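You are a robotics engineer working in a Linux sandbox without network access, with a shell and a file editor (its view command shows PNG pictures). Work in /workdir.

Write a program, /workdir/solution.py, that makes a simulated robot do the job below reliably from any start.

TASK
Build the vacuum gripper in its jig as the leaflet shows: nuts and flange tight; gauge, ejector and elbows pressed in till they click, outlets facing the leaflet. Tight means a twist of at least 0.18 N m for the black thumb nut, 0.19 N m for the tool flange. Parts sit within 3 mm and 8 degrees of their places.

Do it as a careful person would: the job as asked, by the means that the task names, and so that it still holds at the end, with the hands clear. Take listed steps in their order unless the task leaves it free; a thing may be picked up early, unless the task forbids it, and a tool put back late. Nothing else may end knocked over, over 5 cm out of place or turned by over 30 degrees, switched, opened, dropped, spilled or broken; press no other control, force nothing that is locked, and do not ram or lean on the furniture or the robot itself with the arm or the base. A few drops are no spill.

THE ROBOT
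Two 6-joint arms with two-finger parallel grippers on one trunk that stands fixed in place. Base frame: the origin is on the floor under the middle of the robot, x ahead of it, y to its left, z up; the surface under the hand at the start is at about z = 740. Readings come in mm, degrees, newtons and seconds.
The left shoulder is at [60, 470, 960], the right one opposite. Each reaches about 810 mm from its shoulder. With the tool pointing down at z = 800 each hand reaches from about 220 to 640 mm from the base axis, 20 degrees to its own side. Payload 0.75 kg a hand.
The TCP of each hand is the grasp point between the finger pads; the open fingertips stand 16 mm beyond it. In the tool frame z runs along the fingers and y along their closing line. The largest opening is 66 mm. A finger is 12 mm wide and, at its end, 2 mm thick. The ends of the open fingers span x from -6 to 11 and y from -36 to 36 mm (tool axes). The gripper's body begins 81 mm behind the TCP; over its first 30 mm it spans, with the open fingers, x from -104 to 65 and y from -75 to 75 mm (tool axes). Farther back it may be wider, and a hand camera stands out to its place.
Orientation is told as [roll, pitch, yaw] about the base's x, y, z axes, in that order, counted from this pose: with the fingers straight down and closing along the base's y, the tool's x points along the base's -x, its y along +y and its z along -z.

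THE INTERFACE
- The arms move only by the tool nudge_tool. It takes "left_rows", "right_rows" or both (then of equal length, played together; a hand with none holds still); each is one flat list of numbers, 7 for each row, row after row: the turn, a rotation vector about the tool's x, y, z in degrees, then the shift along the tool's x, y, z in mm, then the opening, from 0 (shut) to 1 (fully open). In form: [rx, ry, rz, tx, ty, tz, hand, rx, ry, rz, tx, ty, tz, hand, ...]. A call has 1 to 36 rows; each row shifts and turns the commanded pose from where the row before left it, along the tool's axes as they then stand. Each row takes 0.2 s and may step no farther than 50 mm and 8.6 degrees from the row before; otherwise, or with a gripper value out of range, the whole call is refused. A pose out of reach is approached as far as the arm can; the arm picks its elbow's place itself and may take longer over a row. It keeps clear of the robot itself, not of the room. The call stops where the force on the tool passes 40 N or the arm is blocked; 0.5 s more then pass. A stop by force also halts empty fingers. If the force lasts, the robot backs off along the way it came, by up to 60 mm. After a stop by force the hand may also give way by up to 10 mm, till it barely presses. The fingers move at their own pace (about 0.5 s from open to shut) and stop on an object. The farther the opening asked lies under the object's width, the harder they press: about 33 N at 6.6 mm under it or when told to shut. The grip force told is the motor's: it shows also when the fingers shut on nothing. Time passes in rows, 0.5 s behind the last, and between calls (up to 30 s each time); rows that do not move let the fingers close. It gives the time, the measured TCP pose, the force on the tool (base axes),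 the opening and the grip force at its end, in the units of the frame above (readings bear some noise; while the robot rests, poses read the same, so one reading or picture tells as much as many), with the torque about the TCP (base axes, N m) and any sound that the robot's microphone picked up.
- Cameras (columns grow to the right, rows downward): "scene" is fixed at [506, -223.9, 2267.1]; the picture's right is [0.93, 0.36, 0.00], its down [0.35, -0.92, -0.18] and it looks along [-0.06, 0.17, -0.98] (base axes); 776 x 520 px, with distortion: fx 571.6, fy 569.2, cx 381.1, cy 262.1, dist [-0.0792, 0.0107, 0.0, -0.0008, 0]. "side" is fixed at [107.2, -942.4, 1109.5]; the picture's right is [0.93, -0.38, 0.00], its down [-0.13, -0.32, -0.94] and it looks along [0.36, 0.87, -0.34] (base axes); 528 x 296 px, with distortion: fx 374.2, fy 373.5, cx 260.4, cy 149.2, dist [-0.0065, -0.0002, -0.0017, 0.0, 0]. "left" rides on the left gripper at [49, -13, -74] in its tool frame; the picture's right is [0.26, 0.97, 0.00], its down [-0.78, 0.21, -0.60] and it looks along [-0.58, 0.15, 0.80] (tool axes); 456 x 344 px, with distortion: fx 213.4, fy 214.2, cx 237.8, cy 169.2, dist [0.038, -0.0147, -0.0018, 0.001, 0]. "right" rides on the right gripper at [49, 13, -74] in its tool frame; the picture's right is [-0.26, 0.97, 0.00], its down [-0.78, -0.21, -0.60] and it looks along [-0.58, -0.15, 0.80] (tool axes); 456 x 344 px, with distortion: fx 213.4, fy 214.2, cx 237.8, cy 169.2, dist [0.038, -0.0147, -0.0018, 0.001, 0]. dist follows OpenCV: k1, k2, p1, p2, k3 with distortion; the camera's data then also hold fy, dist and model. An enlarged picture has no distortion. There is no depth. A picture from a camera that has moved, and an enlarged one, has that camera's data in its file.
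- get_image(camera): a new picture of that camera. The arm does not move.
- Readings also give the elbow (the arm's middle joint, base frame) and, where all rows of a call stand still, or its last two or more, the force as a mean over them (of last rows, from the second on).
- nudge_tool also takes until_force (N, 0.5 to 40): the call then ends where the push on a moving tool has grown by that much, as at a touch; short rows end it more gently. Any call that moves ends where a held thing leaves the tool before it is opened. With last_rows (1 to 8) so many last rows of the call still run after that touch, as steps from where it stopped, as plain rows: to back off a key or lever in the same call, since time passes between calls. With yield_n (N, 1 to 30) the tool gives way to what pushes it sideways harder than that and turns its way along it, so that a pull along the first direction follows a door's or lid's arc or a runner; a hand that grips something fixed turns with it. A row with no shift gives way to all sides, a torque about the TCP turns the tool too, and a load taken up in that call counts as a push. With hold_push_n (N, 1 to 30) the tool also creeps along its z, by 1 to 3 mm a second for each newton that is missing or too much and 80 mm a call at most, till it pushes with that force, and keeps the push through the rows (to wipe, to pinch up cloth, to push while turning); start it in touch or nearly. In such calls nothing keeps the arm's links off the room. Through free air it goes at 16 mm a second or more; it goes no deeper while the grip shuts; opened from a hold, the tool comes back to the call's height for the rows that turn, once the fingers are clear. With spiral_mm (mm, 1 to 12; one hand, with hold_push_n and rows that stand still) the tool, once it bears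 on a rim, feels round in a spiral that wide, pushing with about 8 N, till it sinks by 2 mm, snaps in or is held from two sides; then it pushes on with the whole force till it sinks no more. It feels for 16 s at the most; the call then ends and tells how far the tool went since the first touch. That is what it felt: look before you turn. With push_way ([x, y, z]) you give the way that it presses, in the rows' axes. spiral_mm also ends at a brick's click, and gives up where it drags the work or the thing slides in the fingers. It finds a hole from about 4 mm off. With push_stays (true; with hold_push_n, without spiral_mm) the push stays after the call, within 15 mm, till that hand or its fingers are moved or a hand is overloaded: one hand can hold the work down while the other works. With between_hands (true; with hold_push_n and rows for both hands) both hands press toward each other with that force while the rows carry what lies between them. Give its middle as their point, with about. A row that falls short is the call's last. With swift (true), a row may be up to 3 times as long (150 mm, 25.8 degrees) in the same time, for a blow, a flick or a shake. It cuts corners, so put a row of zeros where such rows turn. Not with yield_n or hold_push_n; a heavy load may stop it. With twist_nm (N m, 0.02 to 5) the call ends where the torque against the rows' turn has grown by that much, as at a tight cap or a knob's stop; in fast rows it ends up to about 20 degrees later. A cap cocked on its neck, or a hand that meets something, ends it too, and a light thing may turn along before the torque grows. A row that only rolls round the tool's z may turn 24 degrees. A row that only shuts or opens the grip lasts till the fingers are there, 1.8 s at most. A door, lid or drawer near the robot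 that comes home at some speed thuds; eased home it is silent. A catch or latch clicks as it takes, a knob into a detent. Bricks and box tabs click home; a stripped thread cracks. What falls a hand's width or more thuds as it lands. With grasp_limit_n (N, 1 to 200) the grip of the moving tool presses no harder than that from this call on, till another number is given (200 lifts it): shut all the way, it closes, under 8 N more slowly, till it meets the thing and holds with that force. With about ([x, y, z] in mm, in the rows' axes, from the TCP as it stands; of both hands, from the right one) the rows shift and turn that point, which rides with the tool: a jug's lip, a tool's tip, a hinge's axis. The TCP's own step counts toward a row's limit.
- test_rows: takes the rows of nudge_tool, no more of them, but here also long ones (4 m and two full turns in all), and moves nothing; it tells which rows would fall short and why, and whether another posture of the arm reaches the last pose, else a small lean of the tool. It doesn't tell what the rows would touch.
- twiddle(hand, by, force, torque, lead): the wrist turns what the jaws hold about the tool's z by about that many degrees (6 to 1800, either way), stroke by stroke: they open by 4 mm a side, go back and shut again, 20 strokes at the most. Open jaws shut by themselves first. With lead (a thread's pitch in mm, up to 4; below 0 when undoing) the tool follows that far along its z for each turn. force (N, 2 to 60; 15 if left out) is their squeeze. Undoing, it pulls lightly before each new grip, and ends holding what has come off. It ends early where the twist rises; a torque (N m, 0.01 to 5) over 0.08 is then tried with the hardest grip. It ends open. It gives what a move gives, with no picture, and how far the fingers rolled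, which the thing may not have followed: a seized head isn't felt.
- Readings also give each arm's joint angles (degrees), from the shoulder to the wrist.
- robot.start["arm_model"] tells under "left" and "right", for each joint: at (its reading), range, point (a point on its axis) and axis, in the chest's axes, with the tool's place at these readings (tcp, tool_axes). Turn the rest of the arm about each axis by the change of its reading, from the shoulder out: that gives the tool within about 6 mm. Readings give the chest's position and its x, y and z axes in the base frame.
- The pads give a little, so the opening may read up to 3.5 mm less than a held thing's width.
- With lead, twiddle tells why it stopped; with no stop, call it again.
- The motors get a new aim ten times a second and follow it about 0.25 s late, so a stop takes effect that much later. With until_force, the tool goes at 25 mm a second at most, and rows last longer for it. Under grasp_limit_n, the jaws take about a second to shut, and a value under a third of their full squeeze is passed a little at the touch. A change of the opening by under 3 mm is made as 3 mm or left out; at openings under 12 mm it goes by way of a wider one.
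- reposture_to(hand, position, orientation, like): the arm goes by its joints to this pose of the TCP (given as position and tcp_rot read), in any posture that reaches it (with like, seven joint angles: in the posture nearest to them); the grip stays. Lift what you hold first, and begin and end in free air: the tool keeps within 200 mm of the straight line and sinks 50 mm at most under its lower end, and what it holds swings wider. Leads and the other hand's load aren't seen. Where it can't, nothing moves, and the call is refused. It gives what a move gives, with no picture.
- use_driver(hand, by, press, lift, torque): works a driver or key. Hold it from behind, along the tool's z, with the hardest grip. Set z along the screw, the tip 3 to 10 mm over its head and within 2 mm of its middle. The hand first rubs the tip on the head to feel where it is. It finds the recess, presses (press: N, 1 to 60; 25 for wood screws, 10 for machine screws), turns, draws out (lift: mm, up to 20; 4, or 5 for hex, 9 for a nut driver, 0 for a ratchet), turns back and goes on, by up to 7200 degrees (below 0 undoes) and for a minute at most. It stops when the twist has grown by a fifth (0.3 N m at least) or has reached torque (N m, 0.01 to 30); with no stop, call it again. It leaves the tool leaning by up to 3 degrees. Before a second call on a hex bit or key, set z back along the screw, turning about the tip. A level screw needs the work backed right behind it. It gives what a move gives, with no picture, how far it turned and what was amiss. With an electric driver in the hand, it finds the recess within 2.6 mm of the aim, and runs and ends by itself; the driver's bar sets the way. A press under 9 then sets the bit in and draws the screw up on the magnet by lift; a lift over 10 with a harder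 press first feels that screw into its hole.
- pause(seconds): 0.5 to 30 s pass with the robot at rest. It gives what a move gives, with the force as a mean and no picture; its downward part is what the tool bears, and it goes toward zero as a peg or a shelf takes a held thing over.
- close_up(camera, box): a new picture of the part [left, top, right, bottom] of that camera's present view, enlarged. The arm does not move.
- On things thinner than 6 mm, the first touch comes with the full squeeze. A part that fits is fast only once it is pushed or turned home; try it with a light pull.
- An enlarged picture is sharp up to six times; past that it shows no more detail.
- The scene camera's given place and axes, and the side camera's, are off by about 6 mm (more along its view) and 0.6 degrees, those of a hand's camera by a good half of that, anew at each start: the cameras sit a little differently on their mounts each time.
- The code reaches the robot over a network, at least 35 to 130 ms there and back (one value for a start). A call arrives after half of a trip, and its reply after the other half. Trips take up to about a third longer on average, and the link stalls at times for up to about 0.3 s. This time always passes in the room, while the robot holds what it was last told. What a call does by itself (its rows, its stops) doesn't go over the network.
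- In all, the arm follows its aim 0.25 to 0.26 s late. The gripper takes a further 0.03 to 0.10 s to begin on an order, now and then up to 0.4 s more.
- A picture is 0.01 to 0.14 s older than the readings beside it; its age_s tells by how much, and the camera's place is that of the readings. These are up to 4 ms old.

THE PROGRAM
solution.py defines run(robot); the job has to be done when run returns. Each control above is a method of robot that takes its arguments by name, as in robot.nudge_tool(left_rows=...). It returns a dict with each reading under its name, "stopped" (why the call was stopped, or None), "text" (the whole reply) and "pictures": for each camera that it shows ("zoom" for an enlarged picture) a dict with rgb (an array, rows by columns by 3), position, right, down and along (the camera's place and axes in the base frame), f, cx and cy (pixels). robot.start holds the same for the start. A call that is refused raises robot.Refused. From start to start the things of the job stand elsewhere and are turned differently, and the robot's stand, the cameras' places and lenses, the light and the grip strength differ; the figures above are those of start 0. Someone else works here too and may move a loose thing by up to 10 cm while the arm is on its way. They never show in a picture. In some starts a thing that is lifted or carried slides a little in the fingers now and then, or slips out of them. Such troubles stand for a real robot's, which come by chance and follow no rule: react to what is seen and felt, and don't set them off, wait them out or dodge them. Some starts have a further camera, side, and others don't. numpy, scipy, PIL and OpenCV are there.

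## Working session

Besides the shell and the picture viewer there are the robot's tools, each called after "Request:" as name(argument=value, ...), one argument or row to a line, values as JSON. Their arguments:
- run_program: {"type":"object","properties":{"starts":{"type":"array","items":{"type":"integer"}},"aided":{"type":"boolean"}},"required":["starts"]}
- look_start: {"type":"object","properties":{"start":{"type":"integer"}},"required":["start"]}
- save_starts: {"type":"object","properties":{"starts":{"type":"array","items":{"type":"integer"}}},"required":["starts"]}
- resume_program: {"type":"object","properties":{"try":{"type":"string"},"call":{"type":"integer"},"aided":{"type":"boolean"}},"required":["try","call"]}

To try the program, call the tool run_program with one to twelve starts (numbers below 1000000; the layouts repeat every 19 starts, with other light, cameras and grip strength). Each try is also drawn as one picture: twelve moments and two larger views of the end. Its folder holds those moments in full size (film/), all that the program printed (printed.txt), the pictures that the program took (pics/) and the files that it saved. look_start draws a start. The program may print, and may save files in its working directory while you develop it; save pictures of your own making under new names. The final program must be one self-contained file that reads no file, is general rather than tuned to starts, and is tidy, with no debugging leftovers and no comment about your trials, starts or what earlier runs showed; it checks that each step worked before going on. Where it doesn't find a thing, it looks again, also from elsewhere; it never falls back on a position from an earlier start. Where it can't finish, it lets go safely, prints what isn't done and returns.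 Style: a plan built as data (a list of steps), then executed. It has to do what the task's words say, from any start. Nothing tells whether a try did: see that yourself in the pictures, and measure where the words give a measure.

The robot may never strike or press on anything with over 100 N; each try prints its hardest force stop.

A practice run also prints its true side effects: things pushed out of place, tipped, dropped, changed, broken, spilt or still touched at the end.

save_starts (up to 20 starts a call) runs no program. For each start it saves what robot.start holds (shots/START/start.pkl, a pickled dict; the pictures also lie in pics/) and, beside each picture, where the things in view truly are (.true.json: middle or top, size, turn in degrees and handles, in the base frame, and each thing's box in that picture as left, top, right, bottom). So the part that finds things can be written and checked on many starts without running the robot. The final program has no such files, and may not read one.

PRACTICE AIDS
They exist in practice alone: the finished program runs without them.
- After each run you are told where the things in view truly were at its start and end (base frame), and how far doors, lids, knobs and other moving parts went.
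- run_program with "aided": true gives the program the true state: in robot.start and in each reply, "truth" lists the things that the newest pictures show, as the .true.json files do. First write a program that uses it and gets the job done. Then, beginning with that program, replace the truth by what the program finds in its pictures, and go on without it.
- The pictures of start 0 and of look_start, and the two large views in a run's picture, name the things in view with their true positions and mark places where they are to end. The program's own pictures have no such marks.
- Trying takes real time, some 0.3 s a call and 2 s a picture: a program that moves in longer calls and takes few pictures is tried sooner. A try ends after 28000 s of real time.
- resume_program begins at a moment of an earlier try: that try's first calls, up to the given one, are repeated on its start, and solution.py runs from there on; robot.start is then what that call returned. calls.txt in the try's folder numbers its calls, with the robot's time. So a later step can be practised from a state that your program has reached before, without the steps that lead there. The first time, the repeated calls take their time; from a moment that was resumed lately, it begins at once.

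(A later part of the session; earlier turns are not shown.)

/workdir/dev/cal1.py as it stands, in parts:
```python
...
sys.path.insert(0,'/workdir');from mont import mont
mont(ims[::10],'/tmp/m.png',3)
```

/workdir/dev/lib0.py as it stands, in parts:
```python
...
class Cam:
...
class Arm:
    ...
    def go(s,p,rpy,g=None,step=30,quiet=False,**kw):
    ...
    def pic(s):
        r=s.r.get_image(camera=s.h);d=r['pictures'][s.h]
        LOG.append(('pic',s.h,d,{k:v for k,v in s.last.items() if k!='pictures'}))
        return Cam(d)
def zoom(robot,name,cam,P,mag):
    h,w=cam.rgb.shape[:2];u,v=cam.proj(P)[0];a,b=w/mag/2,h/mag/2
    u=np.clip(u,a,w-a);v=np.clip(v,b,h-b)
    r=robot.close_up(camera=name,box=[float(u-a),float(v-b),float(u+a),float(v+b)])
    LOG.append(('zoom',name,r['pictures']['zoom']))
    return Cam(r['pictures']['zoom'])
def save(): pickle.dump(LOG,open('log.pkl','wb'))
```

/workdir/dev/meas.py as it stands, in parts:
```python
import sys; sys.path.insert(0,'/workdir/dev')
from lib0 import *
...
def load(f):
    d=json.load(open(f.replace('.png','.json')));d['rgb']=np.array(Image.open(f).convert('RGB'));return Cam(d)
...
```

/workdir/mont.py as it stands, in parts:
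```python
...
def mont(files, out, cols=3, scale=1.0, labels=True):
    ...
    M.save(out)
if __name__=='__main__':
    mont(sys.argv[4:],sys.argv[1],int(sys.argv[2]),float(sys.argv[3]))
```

Request:
run_program(
  starts=[29,30,31,32,33,34,35,36,37],
)

```text
start 29: the program ran to its end; ended at 17 s after 25 calls; force stops 0; side effects: none; picture: runs/007_start29/film.png
truly, at the start (base frame, mm): suction plunger middle [418.0, 274.0, 788.0], turned -126.0 degrees; blue spring middle [227.0, 216.0, 756.0], turned -129.0 degrees; suction plunger middle [369.0, 350.0, 788.0], turned 85.0 degrees; blue spring middle [281.0, 183.0, 756.0], turned -114.0 degrees; suction plunger middle [609.0, 236.0, 788.0], turned 117.0 degrees; blue spring middle [243.0, 329.0, 756.0], turned 113.0 degrees; suction plunger middle [510.0, 394.0, 788.0], turned 140.0 degrees; blue spring middle [362.0, 516.0, 756.0], turned 140.0 degrees; vacuum bar middle [494.0, 25.0, 750.0], turned -105.0 degrees; black thumb nut middle [304.0, -495.0, 747.0], turned 43.0 degrees; black thumb nut middle [603.0, -310.0, 747.0], turned -78.0 degrees; black thumb nut middle [262.0, -171.0, 747.0], turned 84.0 degrees; black thumb nut middle [226.0, -364.0, 747.0], turned -10.0 degrees; tool flange middle [253.0, -294.0, 766.0], turned 165.0 degrees; vacuum gauge middle [511.0, -513.0, 763.0], turned 161.0 degrees; vacuum ejector middle [242.0, -56.0, 750.0], turned 77.0 degrees
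truly, at the end (base frame, mm): suction plunger middle [418.0, 274.0, 788.0], turned -126.0 degrees; blue spring middle [227.0, 216.0, 756.0], turned -129.0 degrees; suction plunger middle [369.0, 350.0, 788.0], turned 85.0 degrees; blue spring middle [281.0, 183.0, 756.0], turned -114.0 degrees; suction plunger middle [609.0, 236.0, 788.0], turned 117.0 degrees; blue spring middle [243.0, 329.0, 756.0], turned 113.0 degrees; suction plunger middle [510.0, 394.0, 788.0], turned 140.0 degrees; blue spring middle [362.0, 516.0, 756.0], turned 140.0 degrees; vacuum bar middle [494.0, 25.0, 750.0], turned -105.0 degrees; black thumb nut middle [304.0, -495.0, 747.0], turned 43.0 degrees; black thumb nut middle [603.0, -310.0, 747.0], turned -78.0 degrees; black thumb nut middle [262.0, -171.0, 747.0], turned 84.0 degrees; black thumb nut middle [226.0, -364.0, 747.0], turned -10.0 degrees; tool flange middle [253.0, -294.0, 766.0], turned 165.0 degrees; vacuum gauge middle [511.0, -513.0, 763.0], turned 161.0 degrees; vacuum ejector middle [242.0, -56.0, 750.0], turned 77.0 degrees
  rebased
  rebased

start 30: the program ran to its end; ended at 17 s after 25 calls; force stops 0; side effects: none; picture: runs/007_start30/film.png
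truly, at the start (base frame, mm): suction plunger middle [658.0, 160.0, 788.0], turned 61.0 degrees; blue spring middle [590.0, 97.0, 756.0], turned 68.0 degrees; suction plunger middle [465.0, 256.0, 788.0], turned 56.0 degrees; blue spring middle [385.0, 5.0, 756.0], turned -139.0 degrees; suction plunger middle [649.0, 291.0, 788.0], turned -86.0 degrees; blue spring middle [673.0, 456.0, 756.0], turned -5.0 degrees; suction plunger middle [510.0, 427.0, 788.0], turned 1.0 degrees; blue spring middle [382.0, 79.0, 756.0], turned -17.0 degrees; vacuum bar middle [646.0, -139.0, 750.0], turned 93.0 degrees; black thumb nut middle [294.0, 6.0, 747.0], turned -78.0 degrees; black thumb nut middle [339.0, -519.0, 747.0], turned 9.0 degrees; black thumb nut middle [367.0, -214.0, 747.0], turned -92.0 degrees; black thumb nut middle [311.0, -135.0, 747.0], turned 61.0 degrees; tool flange middle [547.0, -102.0, 766.0], turned 61.0 degrees; vacuum gauge middle [320.0, -291.0, 760.0], turned -94.0 degrees; vacuum ejector middle [565.0, -521.0, 750.0], turned -4.0 degrees
truly, at the end (base frame, mm): suction plunger middle [658.0, 160.0, 788.0], turned 61.0 degrees; blue spring middle [590.0, 97.0, 756.0], turned 68.0 degrees; suction plunger middle [465.0, 256.0, 788.0], turned 56.0 degrees; blue spring middle [385.0, 5.0, 756.0], turned -139.0 degrees; suction plunger middle [649.0, 291.0, 788.0], turned -86.0 degrees; blue spring middle [673.0, 456.0, 756.0], turned -5.0 degrees; suction plunger middle [510.0, 427.0, 788.0], turned 1.0 degrees; blue spring middle [382.0, 79.0, 756.0], turned -17.0 degrees; vacuum bar middle [646.0, -139.0, 750.0], turned 93.0 degrees; black thumb nut middle [294.0, 6.0, 747.0], turned -78.0 degrees; black thumb nut middle [339.0,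 -519.0, 747.0], turned 9.0 degrees; black thumb nut middle [367.0, -214.0, 747.0], turned -92.0 degrees; black thumb nut middle [311.0, -135.0, 747.0], turned 61.0 degrees; tool flange middle [547.0, -102.0, 766.0], turned 61.0 degrees; vacuum gauge middle [320.0, -291.0, 760.0], turned -94.0 degrees; vacuum ejector middle [565.0, -521.0, 750.0], turned -4.0 degrees
  rebased
  rebased

start 31: the program ran to its end; ended at 18 s after 25 calls; force stops 0; side effects: none; picture: runs/007_start31/film.png
truly, at the start (base frame, mm): suction plunger middle [302.0, 297.0, 788.0], turned -177.0 degrees; blue spring middle [341.0, 452.0, 756.0], turned -82.0 degrees; suction plunger middle [321.0, 584.0, 788.0], turned -172.0 degrees; blue spring middle [437.0, 291.0, 756.0], turned -156.0 degrees; suction plunger middle [650.0, 333.0, 788.0], turned -179.0 degrees; blue spring middle [594.0, 296.0, 756.0], turned -153.0 degrees; suction plunger middle [526.0, 461.0, 788.0], turned -129.0 degrees; blue spring middle [277.0, 427.0, 756.0], turned -7.0 degrees; vacuum bar middle [507.0, 87.0, 750.0], turned -88.0 degrees; black thumb nut middle [320.0, 41.0, 747.0], turned -100.0 degrees; black thumb nut middle [252.0, -409.0, 747.0], turned 156.0 degrees; black thumb nut middle [313.0, -141.0, 747.0], turned 121.0 degrees; black thumb nut middle [369.0, -445.0, 747.0], turned 178.0 degrees; tool flange middle [553.0, -217.0, 766.0], turned 85.0 degrees; vacuum gauge middle [259.0, -232.0, 763.0], turned -144.0 degrees; vacuum ejector middle [330.0, -303.0, 750.0], turned 112.0 degrees
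truly, at the end (base frame, mm): suction plunger middle [302.0, 297.0, 788.0], turned -177.0 degrees; blue spring middle [341.0, 452.0, 756.0], turned -82.0 degrees; suction plunger middle [321.0, 584.0, 788.0], turned -172.0 degrees; blue spring middle [437.0, 291.0, 756.0], turned -156.0 degrees; suction plunger middle [650.0, 333.0, 788.0], turned -179.0 degrees; blue spring middle [594.0, 296.0, 756.0], turned -153.0 degrees; suction plunger middle [526.0, 461.0, 788.0], turned -129.0 degrees; blue spring middle [277.0, 427.0, 756.0], turned -7.0 degrees; vacuum bar middle [507.0, 87.0, 750.0], turned -88.0 degrees; black thumb nut middle [320.0, 41.0, 747.0], turned -100.0 degrees; black thumb nut middle [252.0, -409.0, 747.0], turned 156.0 degrees; black thumb nut middle [313.0, -141.0, 747.0], turned 121.0 degrees; black thumb nut middle [369.0, -445.0, 747.0], turned 178.0 degrees; tool flange middle [553.0, -217.0, 766.0], turned 85.0 degrees; vacuum gauge middle [259.0, -232.0, 763.0], turned -144.0 degrees; vacuum ejector middle [330.0, -303.0, 750.0], turned 112.0 degrees
  rebased

start 32: the program ran to its end; ended at 17 s after 25 calls; force stops 0; side effects: none; picture: runs/007_start32/film.png
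truly, at the start (base frame, mm): suction plunger middle [399.0, 33.0, 788.0], turned 58.0 degrees; blue spring middle [338.0, 51.0, 756.0], turned 0.0 degrees; suction plunger middle [417.0, 193.0, 788.0], turned 180.0 degrees; blue spring middle [488.0, 353.0, 756.0], turned -52.0 degrees; suction plunger middle [621.0, 374.0, 788.0], turned 89.0 degrees; blue spring middle [683.0, 349.0, 756.0], turned -40.0 degrees; suction plunger middle [378.0, 452.0, 788.0], turned -97.0 degrees; blue spring middle [510.0, 428.0, 756.0], turned 150.0 degrees; vacuum bar middle [629.0, 96.0, 750.0], turned -92.0 degrees; black thumb nut middle [394.0, -71.0, 747.0], turned -33.0 degrees; black thumb nut middle [484.0, -539.0, 747.0], turned -13.0 degrees; black thumb nut middle [348.0, -184.0, 747.0], turned -110.0 degrees; black thumb nut middle [398.0, -302.0, 747.0], turned -30.0 degrees; tool flange middle [690.0, -401.0, 766.0], turned -137.0 degrees; vacuum gauge middle [420.0, -192.0, 763.0], turned -29.0 degrees; vacuum ejector middle [685.0, -337.0, 750.0], turned 126.0 degrees
truly, at the end (base frame, mm): suction plunger middle [399.0, 33.0, 788.0], turned 58.0 degrees; blue spring middle [338.0, 51.0, 756.0], turned 0.0 degrees; suction plunger middle [417.0, 193.0, 788.0], turned 180.0 degrees; blue spring middle [488.0, 353.0, 756.0], turned -52.0 degrees; suction plunger middle [621.0, 374.0, 788.0], turned 89.0 degrees; blue spring middle [683.0, 349.0, 756.0], turned -40.0 degrees; suction plunger middle [378.0, 452.0, 788.0], turned -97.0 degrees; blue spring middle [510.0, 428.0, 756.0], turned 150.0 degrees; vacuum bar middle [629.0, 96.0, 750.0], turned -92.0 degrees; black thumb nut middle [394.0, -71.0, 747.0], turned -33.0 degrees; black thumb nut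 middle [484.0, -539.0, 747.0], turned -13.0 degrees; black thumb nut middle [348.0, -184.0, 747.0], turned -110.0 degrees; black thumb nut middle [398.0, -302.0, 747.0], turned -30.0 degrees; tool flange middle [690.0, -401.0, 766.0], turned -137.0 degrees; vacuum gauge middle [420.0, -192.0, 763.0], turned -29.0 degrees; vacuum ejector middle [685.0, -337.0, 750.0], turned 126.0 degrees
  rebased
  rebased

start 33: the program ran to its end; ended at 20 s after 25 calls; force stops 0; side effects: none; picture: runs/007_start33/film.png
truly, at the start (base frame, mm): suction plunger middle [266.0, 172.0, 788.0], turned 117.0 degrees; blue spring middle [471.0, 325.0, 756.0], turned -155.0 degrees; suction plunger middle [334.0, 437.0, 788.0], turned -166.0 degrees; blue spring middle [562.0, 360.0, 756.0], turned -15.0 degrees; suction plunger middle [508.0, 424.0, 788.0], turned 72.0 degrees; blue spring middle [346.0, 134.0, 756.0], turned -27.0 degrees; suction plunger middle [404.0, 491.0, 788.0], turned 160.0 degrees; blue spring middle [650.0, 279.0, 756.0], turned 84.0 degrees; vacuum bar middle [540.0, 25.0, 750.0], turned -76.0 degrees; black thumb nut middle [605.0, -244.0, 747.0], turned 166.0 degrees; black thumb nut middle [315.0, 59.0, 747.0], turned -105.0 degrees; black thumb nut middle [245.0, -67.0, 747.0], turned 103.0 degrees; black thumb nut middle [304.0, -268.0, 747.0], turned -179.0 degrees; tool flange middle [314.0, -327.0, 766.0], turned 170.0 degrees; vacuum gauge middle [589.0, -370.0, 763.0], turned 34.0 degrees; vacuum ejector middle [306.0, -436.0, 750.0], turned 144.0 degrees
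truly, at the end (base frame, mm): suction plunger middle [266.0, 172.0, 788.0], turned 117.0 degrees; blue spring middle [471.0, 325.0, 756.0], turned -155.0 degrees; suction plunger middle [334.0, 437.0, 788.0], turned -166.0 degrees; blue spring middle [562.0, 360.0, 756.0], turned -15.0 degrees; suction plunger middle [508.0, 424.0, 788.0], turned 72.0 degrees; blue spring middle [346.0, 134.0, 756.0], turned -27.0 degrees; suction plunger middle [404.0, 491.0, 788.0], turned 160.0 degrees; blue spring middle [650.0, 279.0, 756.0], turned 84.0 degrees; vacuum bar middle [540.0, 25.0, 750.0], turned -76.0 degrees; black thumb nut middle [605.0, -244.0, 747.0], turned 166.0 degrees; black thumb nut middle [315.0, 59.0, 747.0], turned -105.0 degrees; black thumb nut middle [245.0, -67.0, 747.0], turned 103.0 degrees; black thumb nut middle [304.0, -268.0, 747.0], turned -179.0 degrees; tool flange middle [314.0, -327.0, 766.0], turned 170.0 degrees; vacuum gauge middle [589.0, -370.0, 763.0], turned 34.0 degrees; vacuum ejector middle [306.0, -436.0, 750.0], turned 144.0 degrees
  rebased
  rebased

start 34: the program ran to its end; ended at 18 s after 25 calls; force stops 0; side effects: none; picture: runs/007_start34/film.png
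truly, at the start (base frame, mm): suction plunger middle [325.0, 408.0, 788.0], turned -158.0 degrees; blue spring middle [639.0, 340.0, 756.0], turned 172.0 degrees; suction plunger middle [450.0, 628.0, 788.0], turned 84.0 degrees; blue spring middle [566.0, 283.0, 756.0], turned -89.0 degrees; suction plunger middle [315.0, 94.0, 788.0], turned 54.0 degrees; blue spring middle [551.0, 501.0, 756.0], turned -117.0 degrees; suction plunger middle [583.0, 411.0, 788.0], turned 61.0 degrees; blue spring middle [567.0, 333.0, 756.0], turned 33.0 degrees; vacuum bar middle [628.0, 96.0, 750.0], turned -86.0 degrees; black thumb nut middle [650.0, -171.0, 747.0], turned 39.0 degrees; black thumb nut middle [321.0, -402.0, 747.0], turned -144.0 degrees; black thumb nut middle [365.0, -32.0, 747.0], turned 136.0 degrees; black thumb nut middle [360.0, -272.0, 747.0], turned 159.0 degrees; tool flange middle [659.0, -283.0, 766.0], turned 15.0 degrees; vacuum gauge middle [351.0, -99.0, 763.0], turned -138.0 degrees; vacuum ejector middle [308.0, -182.0, 750.0], turned -95.0 degrees
truly, at the end (base frame, mm): suction plunger middle [325.0, 408.0, 788.0], turned -158.0 degrees; blue spring middle [639.0, 340.0, 756.0], turned 172.0 degrees; suction plunger middle [450.0, 628.0, 788.0], turned 84.0 degrees; blue spring middle [566.0, 283.0, 756.0], turned -89.0 degrees; suction plunger middle [315.0, 94.0, 788.0], turned 54.0 degrees; blue spring middle [551.0, 501.0, 756.0], turned -117.0 degrees; suction plunger middle [583.0, 411.0, 788.0], turned 61.0 degrees; blue spring middle [567.0, 333.0, 756.0], turned 33.0 degrees; vacuum bar middle [628.0, 96.0, 750.0], turned -86.0 degrees; black thumb nut middle [650.0, -171.0, 747.0], turned 39.0 degrees; black thumb nut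 middle [321.0, -402.0, 747.0], turned -144.0 degrees; black thumb nut middle [365.0, -32.0, 747.0], turned 136.0 degrees; black thumb nut middle [360.0, -272.0, 747.0], turned 159.0 degrees; tool flange middle [659.0, -283.0, 766.0], turned 15.0 degrees; vacuum gauge middle [351.0, -99.0, 763.0], turned -138.0 degrees; vacuum ejector middle [308.0, -182.0, 750.0], turned -95.0 degrees

start 35: the program ran to its end; ended at 17 s after 25 calls; force stops 0; side effects: none; picture: runs/007_start35/film.png
truly, at the start (base frame, mm): suction plunger middle [324.0, 386.0, 788.0], turned -108.0 degrees; blue spring middle [436.0, 321.0, 756.0], turned -126.0 degrees; suction plunger middle [477.0, 481.0, 788.0], turned -168.0 degrees; blue spring middle [260.0, 60.0, 756.0], turned 116.0 degrees; suction plunger middle [265.0, 219.0, 788.0], turned 98.0 degrees; blue spring middle [345.0, 202.0, 756.0], turned -75.0 degrees; suction plunger middle [612.0, 458.0, 788.0], turned -35.0 degrees; blue spring middle [511.0, 216.0, 756.0], turned -5.0 degrees; vacuum bar middle [571.0, 209.0, 750.0], turned 86.0 degrees; black thumb nut middle [532.0, -115.0, 747.0], turned -47.0 degrees; black thumb nut middle [310.0, 119.0, 747.0], turned 123.0 degrees; black thumb nut middle [282.0, -253.0, 747.0], turned 86.0 degrees; black thumb nut middle [314.0, -125.0, 747.0], turned 145.0 degrees; tool flange middle [509.0, -471.0, 766.0], turned 155.0 degrees; vacuum gauge middle [311.0, -387.0, 763.0], turned 155.0 degrees; vacuum ejector middle [243.0, -93.0, 750.0], turned 164.0 degrees
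truly, at the end (base frame, mm): suction plunger middle [324.0, 386.0, 788.0], turned -108.0 degrees; blue spring middle [436.0, 321.0, 756.0], turned -126.0 degrees; suction plunger middle [477.0, 481.0, 788.0], turned -168.0 degrees; blue spring middle [260.0, 60.0, 756.0], turned 116.0 degrees; suction plunger middle [265.0, 219.0, 788.0], turned 98.0 degrees; blue spring middle [345.0, 202.0, 756.0], turned -75.0 degrees; suction plunger middle [612.0, 458.0, 788.0], turned -35.0 degrees; blue spring middle [511.0, 216.0, 756.0], turned -5.0 degrees; vacuum bar middle [571.0, 209.0, 750.0], turned 86.0 degrees; black thumb nut middle [532.0, -115.0, 747.0], turned -47.0 degrees; black thumb nut middle [310.0, 119.0, 747.0], turned 123.0 degrees; black thumb nut middle [282.0, -253.0, 747.0], turned 86.0 degrees; black thumb nut middle [314.0, -125.0, 747.0], turned 145.0 degrees; tool flange middle [509.0, -471.0, 766.0], turned 155.0 degrees; vacuum gauge middle [311.0, -387.0, 763.0], turned 155.0 degrees; vacuum ejector middle [243.0, -93.0, 750.0], turned 164.0 degrees
  rebased

start 36: the program ran to its end; ended at 17 s after 25 calls; force stops 0; side effects: none; picture: runs/007_start36/film.png
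truly, at the start (base frame, mm): suction plunger middle [333.0, 209.0, 788.0], turned 68.0 degrees; blue spring middle [229.0, -13.0, 756.0], turned 6.0 degrees; suction plunger middle [462.0, 465.0, 788.0], turned 51.0 degrees; blue spring middle [490.0, 169.0, 756.0], turned -18.0 degrees; suction plunger middle [268.0, 394.0, 788.0], turned -172.0 degrees; blue spring middle [318.0, 275.0, 756.0], turned 114.0 degrees; suction plunger middle [242.0, 163.0, 788.0], turned -119.0 degrees; blue spring middle [493.0, 262.0, 756.0], turned 117.0 degrees; vacuum bar middle [523.0, -82.0, 750.0], turned -83.0 degrees; black thumb nut middle [442.0, -6.0, 747.0], turned -38.0 degrees; black thumb nut middle [227.0, -237.0, 747.0], turned -9.0 degrees; black thumb nut middle [292.0, -151.0, 747.0], turned -43.0 degrees; black thumb nut middle [540.0, -366.0, 747.0], turned -173.0 degrees; tool flange middle [253.0, -315.0, 766.0], turned 0.0 degrees; vacuum gauge middle [214.0, -150.0, 763.0], turned -6.0 degrees; vacuum ejector middle [238.0, -502.0, 750.0], turned 58.0 degrees
truly, at the end (base frame, mm): suction plunger middle [333.0, 209.0, 788.0], turned 68.0 degrees; blue spring middle [229.0, -13.0, 756.0], turned 6.0 degrees; suction plunger middle [462.0, 465.0, 788.0], turned 51.0 degrees; blue spring middle [490.0, 169.0, 756.0], turned -18.0 degrees; suction plunger middle [268.0, 394.0, 788.0], turned -172.0 degrees; blue spring middle [318.0, 275.0, 756.0], turned 114.0 degrees; suction plunger middle [242.0, 163.0, 788.0], turned -119.0 degrees; blue spring middle [493.0, 262.0, 756.0], turned 117.0 degrees; vacuum bar middle [523.0, -82.0, 750.0], turned -83.0 degrees; black thumb nut middle [442.0, -6.0, 747.0], turned -38.0 degrees; black thumb nut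 middle [227.0, -237.0, 747.0], turned -9.0 degrees; black thumb nut middle [292.0, -151.0, 747.0], turned -43.0 degrees; black thumb nut middle [540.0, -366.0, 747.0], turned -173.0 degrees; tool flange middle [253.0, -315.0, 766.0], turned 0.0 degrees; vacuum gauge middle [214.0, -150.0, 763.0], turned -6.0 degrees; vacuum ejector middle [238.0, -502.0, 750.0], turned 58.0 degrees
  rebased
  rebased

start 37: the program ran to its end; ended at 18 s after 25 calls; force stops 0; side effects: none; picture: runs/007_start37/film.png
truly, at the start (base frame, mm): suction plunger middle [290.0, 47.0, 788.0], turned -87.0 degrees; blue spring middle [600.0, -27.0, 756.0], turned -90.0 degrees; suction plunger middle [335.0, 178.0, 788.0], turned 148.0 degrees; blue spring middle [244.0, 144.0, 756.0], turned 158.0 degrees; suction plunger middle [590.0, 416.0, 788.0], turned -134.0 degrees; blue spring middle [476.0, 95.0, 756.0], turned 99.0 degrees; suction plunger middle [447.0, 346.0, 788.0], turned -32.0 degrees; blue spring middle [467.0, 162.0, 756.0], turned 14.0 degrees; vacuum bar middle [546.0, -1.0, 750.0], turned -88.0 degrees; black thumb nut middle [247.0, -494.0, 747.0], turned 158.0 degrees; black thumb nut middle [629.0, -499.0, 747.0], turned 64.0 degrees; black thumb nut middle [302.0, -427.0, 747.0], turned -168.0 degrees; black thumb nut middle [250.0, -331.0, 747.0], turned -149.0 degrees; tool flange middle [294.0, -42.0, 766.0], turned 163.0 degrees; vacuum gauge middle [544.0, -462.0, 763.0], turned -1.0 degrees; vacuum ejector middle [325.0, -230.0, 750.0], turned -115.0 degrees
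truly, at the end (base frame, mm): suction plunger middle [290.0, 47.0, 788.0], turned -87.0 degrees; blue spring middle [600.0, -27.0, 756.0], turned -90.0 degrees; suction plunger middle [335.0, 178.0, 788.0], turned 148.0 degrees; blue spring middle [244.0, 144.0, 756.0], turned 158.0 degrees; suction plunger middle [590.0, 416.0, 788.0], turned -134.0 degrees; blue spring middle [476.0, 95.0, 756.0], turned 99.0 degrees; suction plunger middle [447.0, 346.0, 788.0], turned -32.0 degrees; blue spring middle [467.0, 162.0, 756.0], turned 14.0 degrees; vacuum bar middle [546.0, -1.0, 750.0], turned -88.0 degrees; black thumb nut middle [247.0, -494.0, 747.0], turned 158.0 degrees; black thumb nut middle [629.0, -499.0, 747.0], turned 64.0 degrees; black thumb nut middle [302.0, -427.0, 747.0], turned -168.0 degrees; black thumb nut middle [250.0, -331.0, 747.0], turned -149.0 degrees; tool flange middle [294.0, -42.0, 766.0], turned 163.0 degrees; vacuum gauge middle [544.0, -462.0, 763.0], turned -1.0 degrees; vacuum ejector middle [325.0, -230.0, 750.0], turned -115.0 degrees
  rebased
```

```bash
cd /workdir
cat > dev/mos.py <<'EOF'
from meas import *
import glob
def tiles(s):
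    f=glob.glob('/workdir/runs/00[67]_start%d/log.pkl'%s)[0]
    return [Cam(e[2]) for e in pickle.load(open(f,'rb')) if e[0]=='zoom']
def mosaic(cs,z=750):
    xs=np.arange(800,150,-1.);ys=np.arange(720,-720,-1.)
    P=np.stack([np.repeat(xs[:,None],len(ys),1),np.repeat(ys[None],len(xs),0),np.full((len(xs),len(ys)),z)],-1)
    acc=np.zeros(P.shape);W=np.zeros(P.shape[:2])+1e-9
    for c in cs:
        Q=(P-c.p)@c.R;u=(c.K[0,0]*Q[...,0]/Q[...,2]+c.K[0,2]).astype(np.float32);v=(c.K[1,1]*Q[...,1]/Q[...,2]+c.K[1,2]).astype(np.float32)
        h,w=c.rgb.shape[:2];wt=np.clip(np.minimum(np.minimum(u,w-1-u),np.minimum(v,h-1-v)),0,None)
        acc+=cv2.remap(cv2.GaussianBlur(c.rgb,(0,0),.7),u,v,cv2.INTER_LINEAR)*wt[...,None];W+=wt
    return (acc/W[...,None]).astype(np.uint8)
if __name__=='__main__':
    sys.path.insert(0,'/workdir');from mont import mont
    ims=[mosaic(tiles(s)) for s in range(19,38)]
    for i,im in enumerate(ims):
        cv2.imwrite('/tmp/mos%d.png'%i,im[...,::-1])
        cv2.putText(im,str(i),(10,50),0,1.5,(255,0,0),3)
        for sy in (470,-470): cv2.circle(im,(720-sy,800-60),600,(255,0,0),2)
    mont(ims[:10],'/tmp/m.png',2,.5);mont(ims[10:],'/tmp/m2.png',2,.5)
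EOF
cd dev; python3 mos.py
```

```text
(no output)
```

View /tmp/m.png

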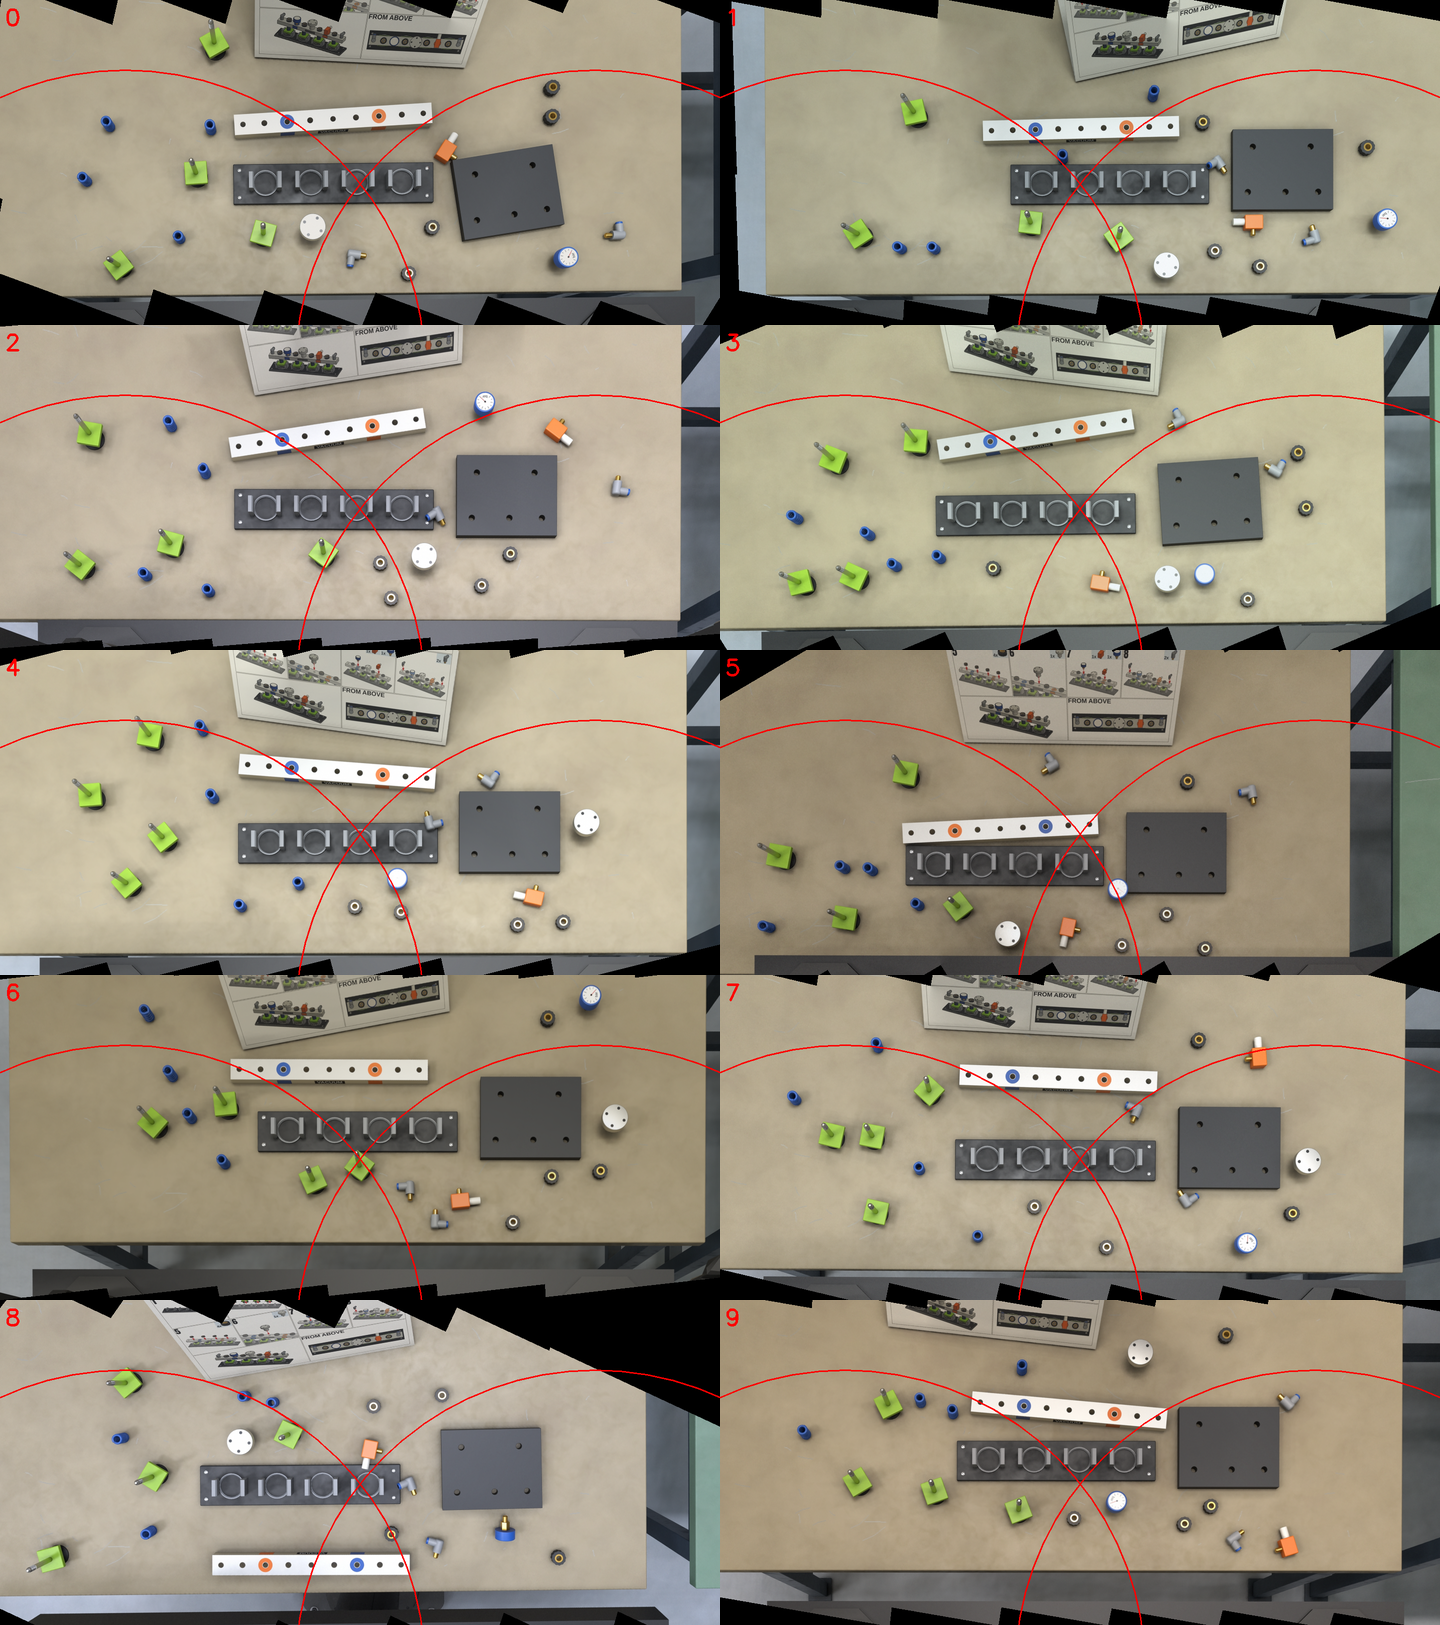

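View /tmp/m2.png

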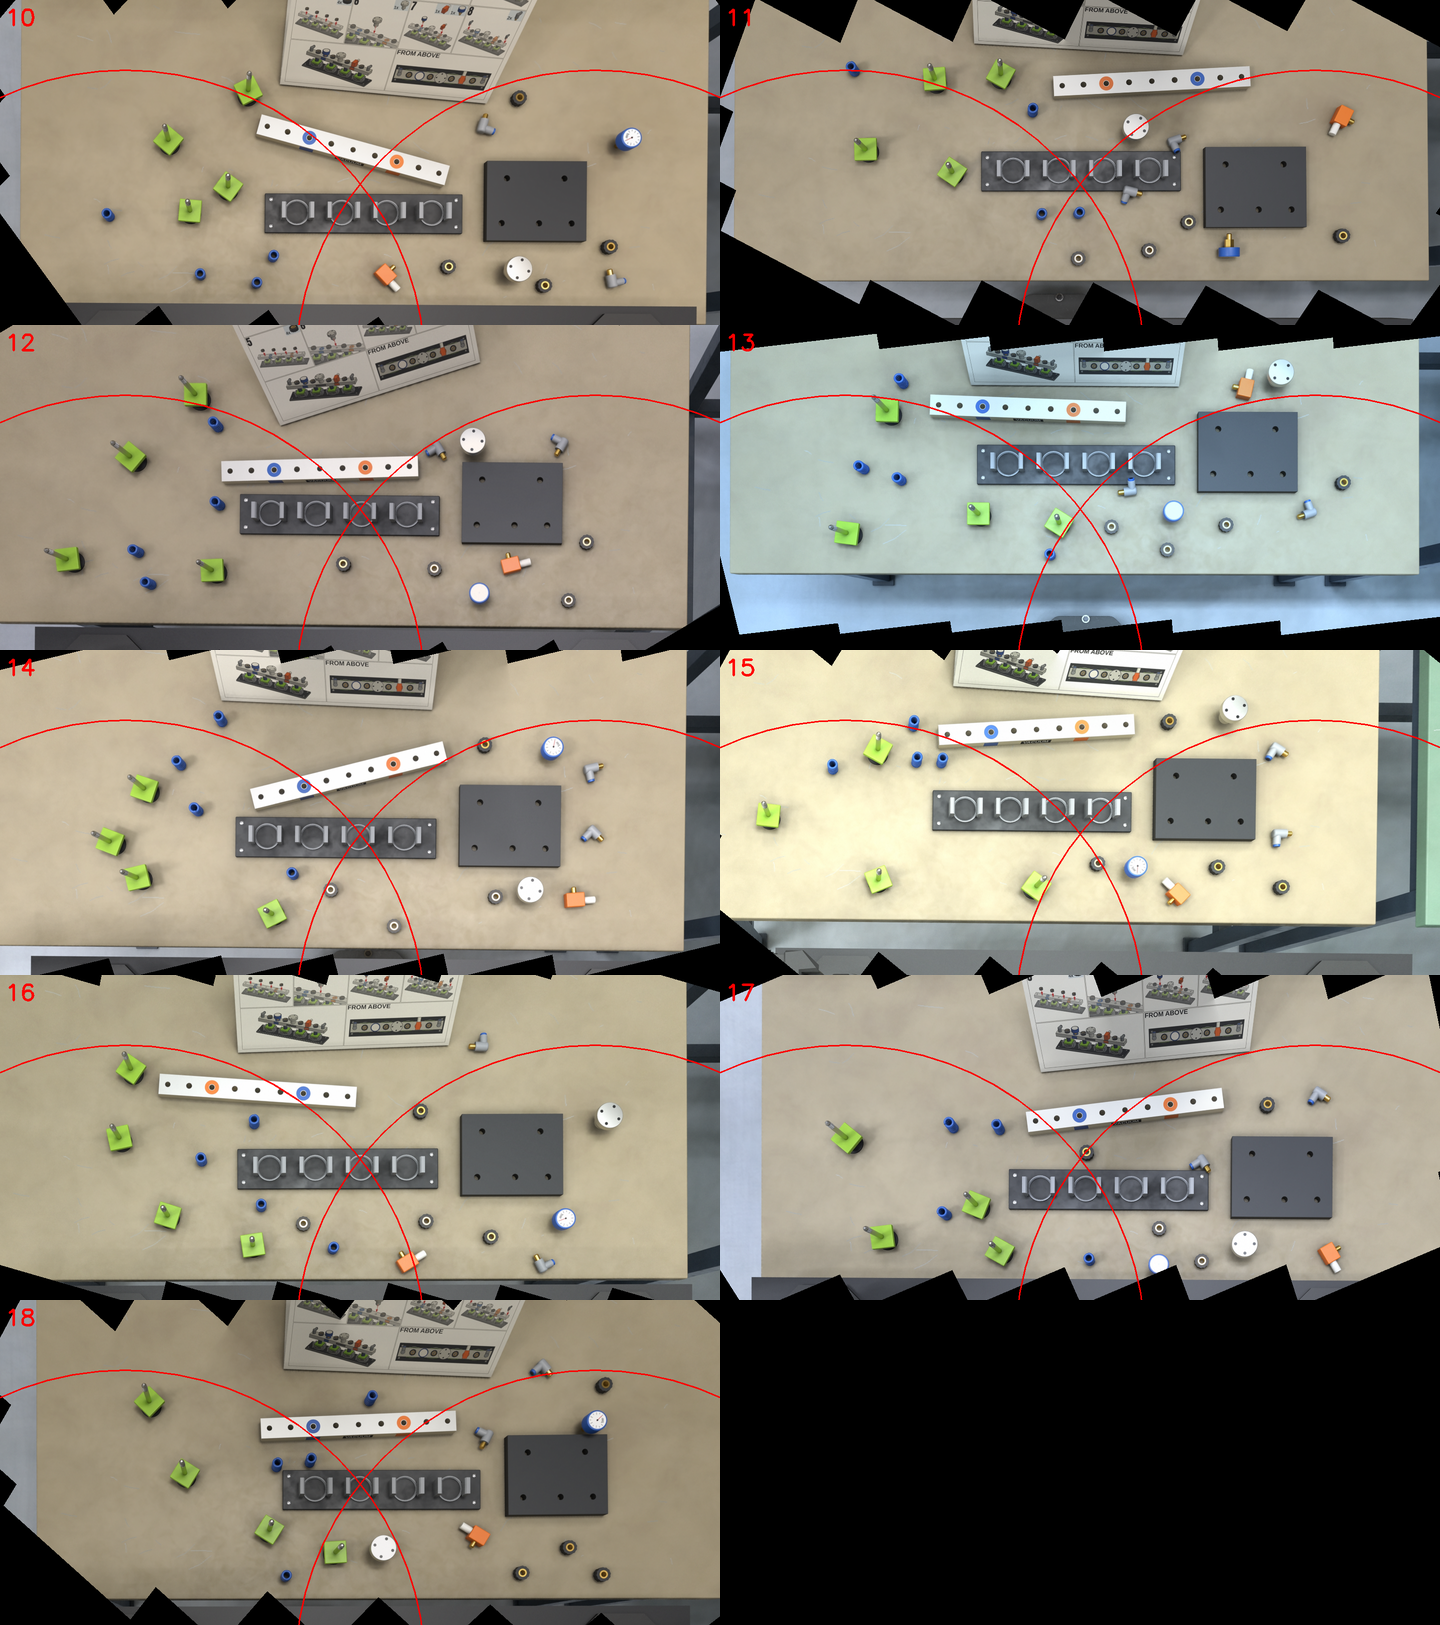

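```bash
cd /workdir
cat > solution.py <<'EOF'
import sys; sys.path.insert(0,'/workdir/dev')
from lib0 import *
def run(robot):
    L=Arm(robot,'left');R=Arm(robot,'right')
    sd=Cam(robot.start['pictures']['side'])
    L.go([300,450,1020],[0,0,0],quiet=True)
    # gripper seen from the side camera
    for yaw,g in ((-20,1),(70,1),(70,0),(70,.4)):
        R.go([300,-450,900],[0,0,yaw],g=g,quiet=True);R.go(R.p,R.R,quiet=True);zoom(robot,'side',sd,[300,-450,960],2);zoom(robot,'side',sd,[300,-450,915],5);R.pic()
    R.go([420,-120,900],[0,0,40],g=1,quiet=True)
    P=np.array([420,-120,860.]);R.go(P,[0,0,40],quiet=True)
    for ax in ([.7,.7,0],[.7,-.7,0],[0,0,1]):
        for k in list(range(1,7))+list(range(5,-7,-1))+list(range(-5,1)):
            R.go(P+np.array(ax)*k*1.5,[0,0,40],quiet=True)
    for k in list(range(1,5))+list(range(3,-5,-1))+list(range(-3,1)):
        R.go(P,[0,0,40+.5*k],quiet=True)
    for i in range(3):
        r=robot.pause(seconds=1);print(r['right_position'],r['right_tcp_rot'],r['right_force'])
    # press on the holder
    R.go([430,-300,860],[0,0,25],g=0,quiet=True);R.go([430,-300,790],[0,0,25])
    for z in range(788,755,-2): 
        r=R.go([430,-300,z],[0,0,25])
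        if r['stopped']:break
    R.go([430,-300,800],[0,0,25])
    for f in (3,8):
        r=R.go([430,-300,760],[0,0,25],step=4,until_force=f);print(r['right_position'],r['t'])
        r=robot.nudge_tool(right_rows=[0,0,0,0,0,-30,0]);print(r['right_position'],r['t'])
        R.p=np.array(r['right_position']);R.go([430,-300,800],[0,0,25])
    r=robot.nudge_tool(right_rows=[0,0,0,0,0,0,0]*20,hold_push_n=8);print(r['text'])
    r=robot.nudge_tool(right_rows=[0,0,0,0,0,-30,0]);print(r['right_position'],r['t'])
    print(robot.test_rows(right_rows=[0,0,0,-400,0,0,0])['text'])
    save()
EOF
```

```text
(no output)
```

Request:
run_program(
  starts=[0],
)

```text
start 0: the program ran to its end; ended at 121 s after 143 calls; force stops 0; side effects: none; picture: runs/008_start0/film.png
truly, at the start (base frame, mm): suction plunger middle [691.0, 283.0, 788.0], turned -151.0 degrees; blue spring middle [530.0, 293.0, 756.0], turned -170.0 degrees; suction plunger middle [437.0, 322.0, 788.0], turned 93.0 degrees; blue spring middle [430.0, 544.0, 756.0], turned 105.0 degrees; suction plunger middle [317.0, 191.0, 788.0], turned 164.0 degrees; blue spring middle [313.0, 358.0, 756.0], turned 104.0 degrees; suction plunger middle [258.0, 477.0, 788.0], turned -143.0 degrees; blue spring middle [539.0, 496.0, 756.0], turned -169.0 degrees; vacuum bar middle [542.0, 51.0, 750.0], turned -87.0 degrees; black thumb nut middle [603.0, -385.0, 747.0], turned -18.0 degrees; black thumb nut middle [546.0, -385.0, 747.0], turned -170.0 degrees; black thumb nut middle [238.0, -98.0, 747.0], turned -14.0 degrees; black thumb nut middle [329.0, -146.0, 747.0], turned 163.0 degrees; tool flange middle [323.0, 95.0, 766.0], turned 61.0 degrees; vacuum gauge middle [261.0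, -397.0, 763.0], turned 18.0 degrees; vacuum ejector middle [485.0, -184.0, 750.0], turned -41.0 degrees
truly, at the end (base frame, mm): suction plunger middle [691.0, 283.0, 788.0], turned -151.0 degrees; blue spring middle [530.0, 293.0, 756.0], turned -170.0 degrees; suction plunger middle [437.0, 322.0, 788.0], turned 93.0 degrees; blue spring middle [430.0, 544.0, 756.0], turned 105.0 degrees; suction plunger middle [317.0, 191.0, 788.0], turned 164.0 degrees; blue spring middle [313.0, 358.0, 756.0], turned 104.0 degrees; suction plunger middle [258.0, 477.0, 788.0], turned -143.0 degrees; blue spring middle [539.0, 496.0, 756.0], turned -169.0 degrees; vacuum bar middle [542.0, 51.0, 750.0], turned -87.0 degrees; black thumb nut middle [603.0, -385.0, 747.0], turned -18.0 degrees; black thumb nut middle [546.0, -385.0, 747.0], turned -170.0 degrees; black thumb nut middle [238.0, -98.0, 747.0], turned -14.0 degrees; black thumb nut middle [329.0, -146.0, 747.0], turned 163.0 degrees; tool flange middle [323.0, 95.0, 766.0], turned 61.0 degrees; vacuum gauge middle [261.0, -397.0, 763.0], turned 18.0 degrees; vacuum ejector middle [486.0, -184.0, 750.0], turned -16.0 degrees
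  3.9 11.5] [ 0.6 -0.7  0.1] F [-4.3, -2.2, 19.1] [-0.21, 0.37, 0.01] w 0.0 None []
right cmd [ 430. -300.  758.] [ 0.  0. 25.] err [ 1.1  4.  13.5] [ 0.6 -0.8  0.1] F [-8.7, -4.1, 22.5] [-0.26, 0.45, 0.06] w 0.0 None []
right cmd [ 430. -300.  756.] [ 0.  0. 25.] err [ 1.4  4.1 15.4] [ 0.6 -0.8  0.1] F [-9.1, -5.0, 27.4] [-0.23, 0.53, 0.06] w 0.0 None []
  rebased
right cmd [ 430. -300.  800.] [ 0.  0. 25.] err [ -7.   -1.1 -23.7] [0.2 2.  0.2] F [-0.8, 0.7, -4.6] [0.1, -0.02, 0.06] w 0.0 None []
  rebased
right cmd [ 430. -300.  760.] [ 0.  0. 25.] err [-3.1 -0.1 16.8] [0.  0.9 0. ] F [-0.7, -0.7, 0.6] [0.04, -0.1, 0.02] w 0.0 stopped in row 4 (right hand): the force on the tool changed by as much as was asked; the commanded pose now lies on the row's line, as far along as the tool got ["stopped in row 4 (right hand): the force on the tool changed by as much as was asked; the commanded pose now lies on the row's line, as far along as the tool got"]
  rebased
[426.9, -300.1, 776.8] 110.3
[422.0, -302.3, 798.7] 111.1
right cmd [ 430. -300.  800.] [ 0.  0. 25.] err [-0.1  1.9  4.6] [0.2 1.1 0.1] F [-3.0, -1.0, -2.2] [0.02, -0.07, -0.07] w 0.0 None []
right cmd [ 430. -300.  760.] [ 0.  0. 25.] err [ 6.6  4.2 13. ] [ 0.1 -0.2  0.2] F [-0.3, 0.1, 3.3] [0.0, 0.09, -0.03] w 0.0 None []
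  rebased
[436.6, -295.8, 773.0] 114.5
[431.7, -297.8, 791.4] 115.3
right cmd [ 430. -300.  800.] [ 0.  0. 25.] err [ 1.2  1.4 -0.3] [0.  1.  0.2] F [4.0, 0.9, -4.6] [0.08, -0.08, 0.08] w 0.0 None []
t: 120.6
left_position: [298.9, 447.0, 1018.7]
left_tcp_rot: [-0.9, 0.0, 0.2]
left_force: [0.7, 0.1, -1.1]
left_mean force: [0.23, -0.09, -0.04]
left_moment: [0.0, 0.0, 0.01]
left_width: 66.0
left_grip_force: 0.0
left_joint angles: [4.8, -22.0, 0.0, 120.0, 0.9, 81.9, 4.9]
left_elbow: [2.9, 475.1, 1261.1]
right_position: [436.3, -296.8, 771.7]
right_tcp_rot: [0.0, -0.4, 25.1]
right_force: [-1.7, -0.2, 8.5]
right_mean force: [-0.07, 0.47, 5.77]
right_moment: [0.04, -0.06, 0.07]
right_width: 0.0
right_grip_force: 23.7
right_joint angles: [24.7, 30.7, 0.0, 105.3, 0.0, 43.6, -0.5]
right_elbow: [246.1, -384.0, 1187.1]
right joints allow a turn about the tool's z of: [170.0, -170.0]
chest position: [-0.2, 0.2, 960.0]
chest axes: [[1.0, 0.0, 0.0002], [0.0, 1.0, -0.0001], [-0.0002, 0.0001, 1.0]]
[430.5, -299.0, 790.9] 121.4
right hand would fall short: row 1 (row 1: joint 2 at its end (1 is at the shoulder); short by 210.0 mm and 0.0 degrees; no clear posture reaches the last pose from here)
```

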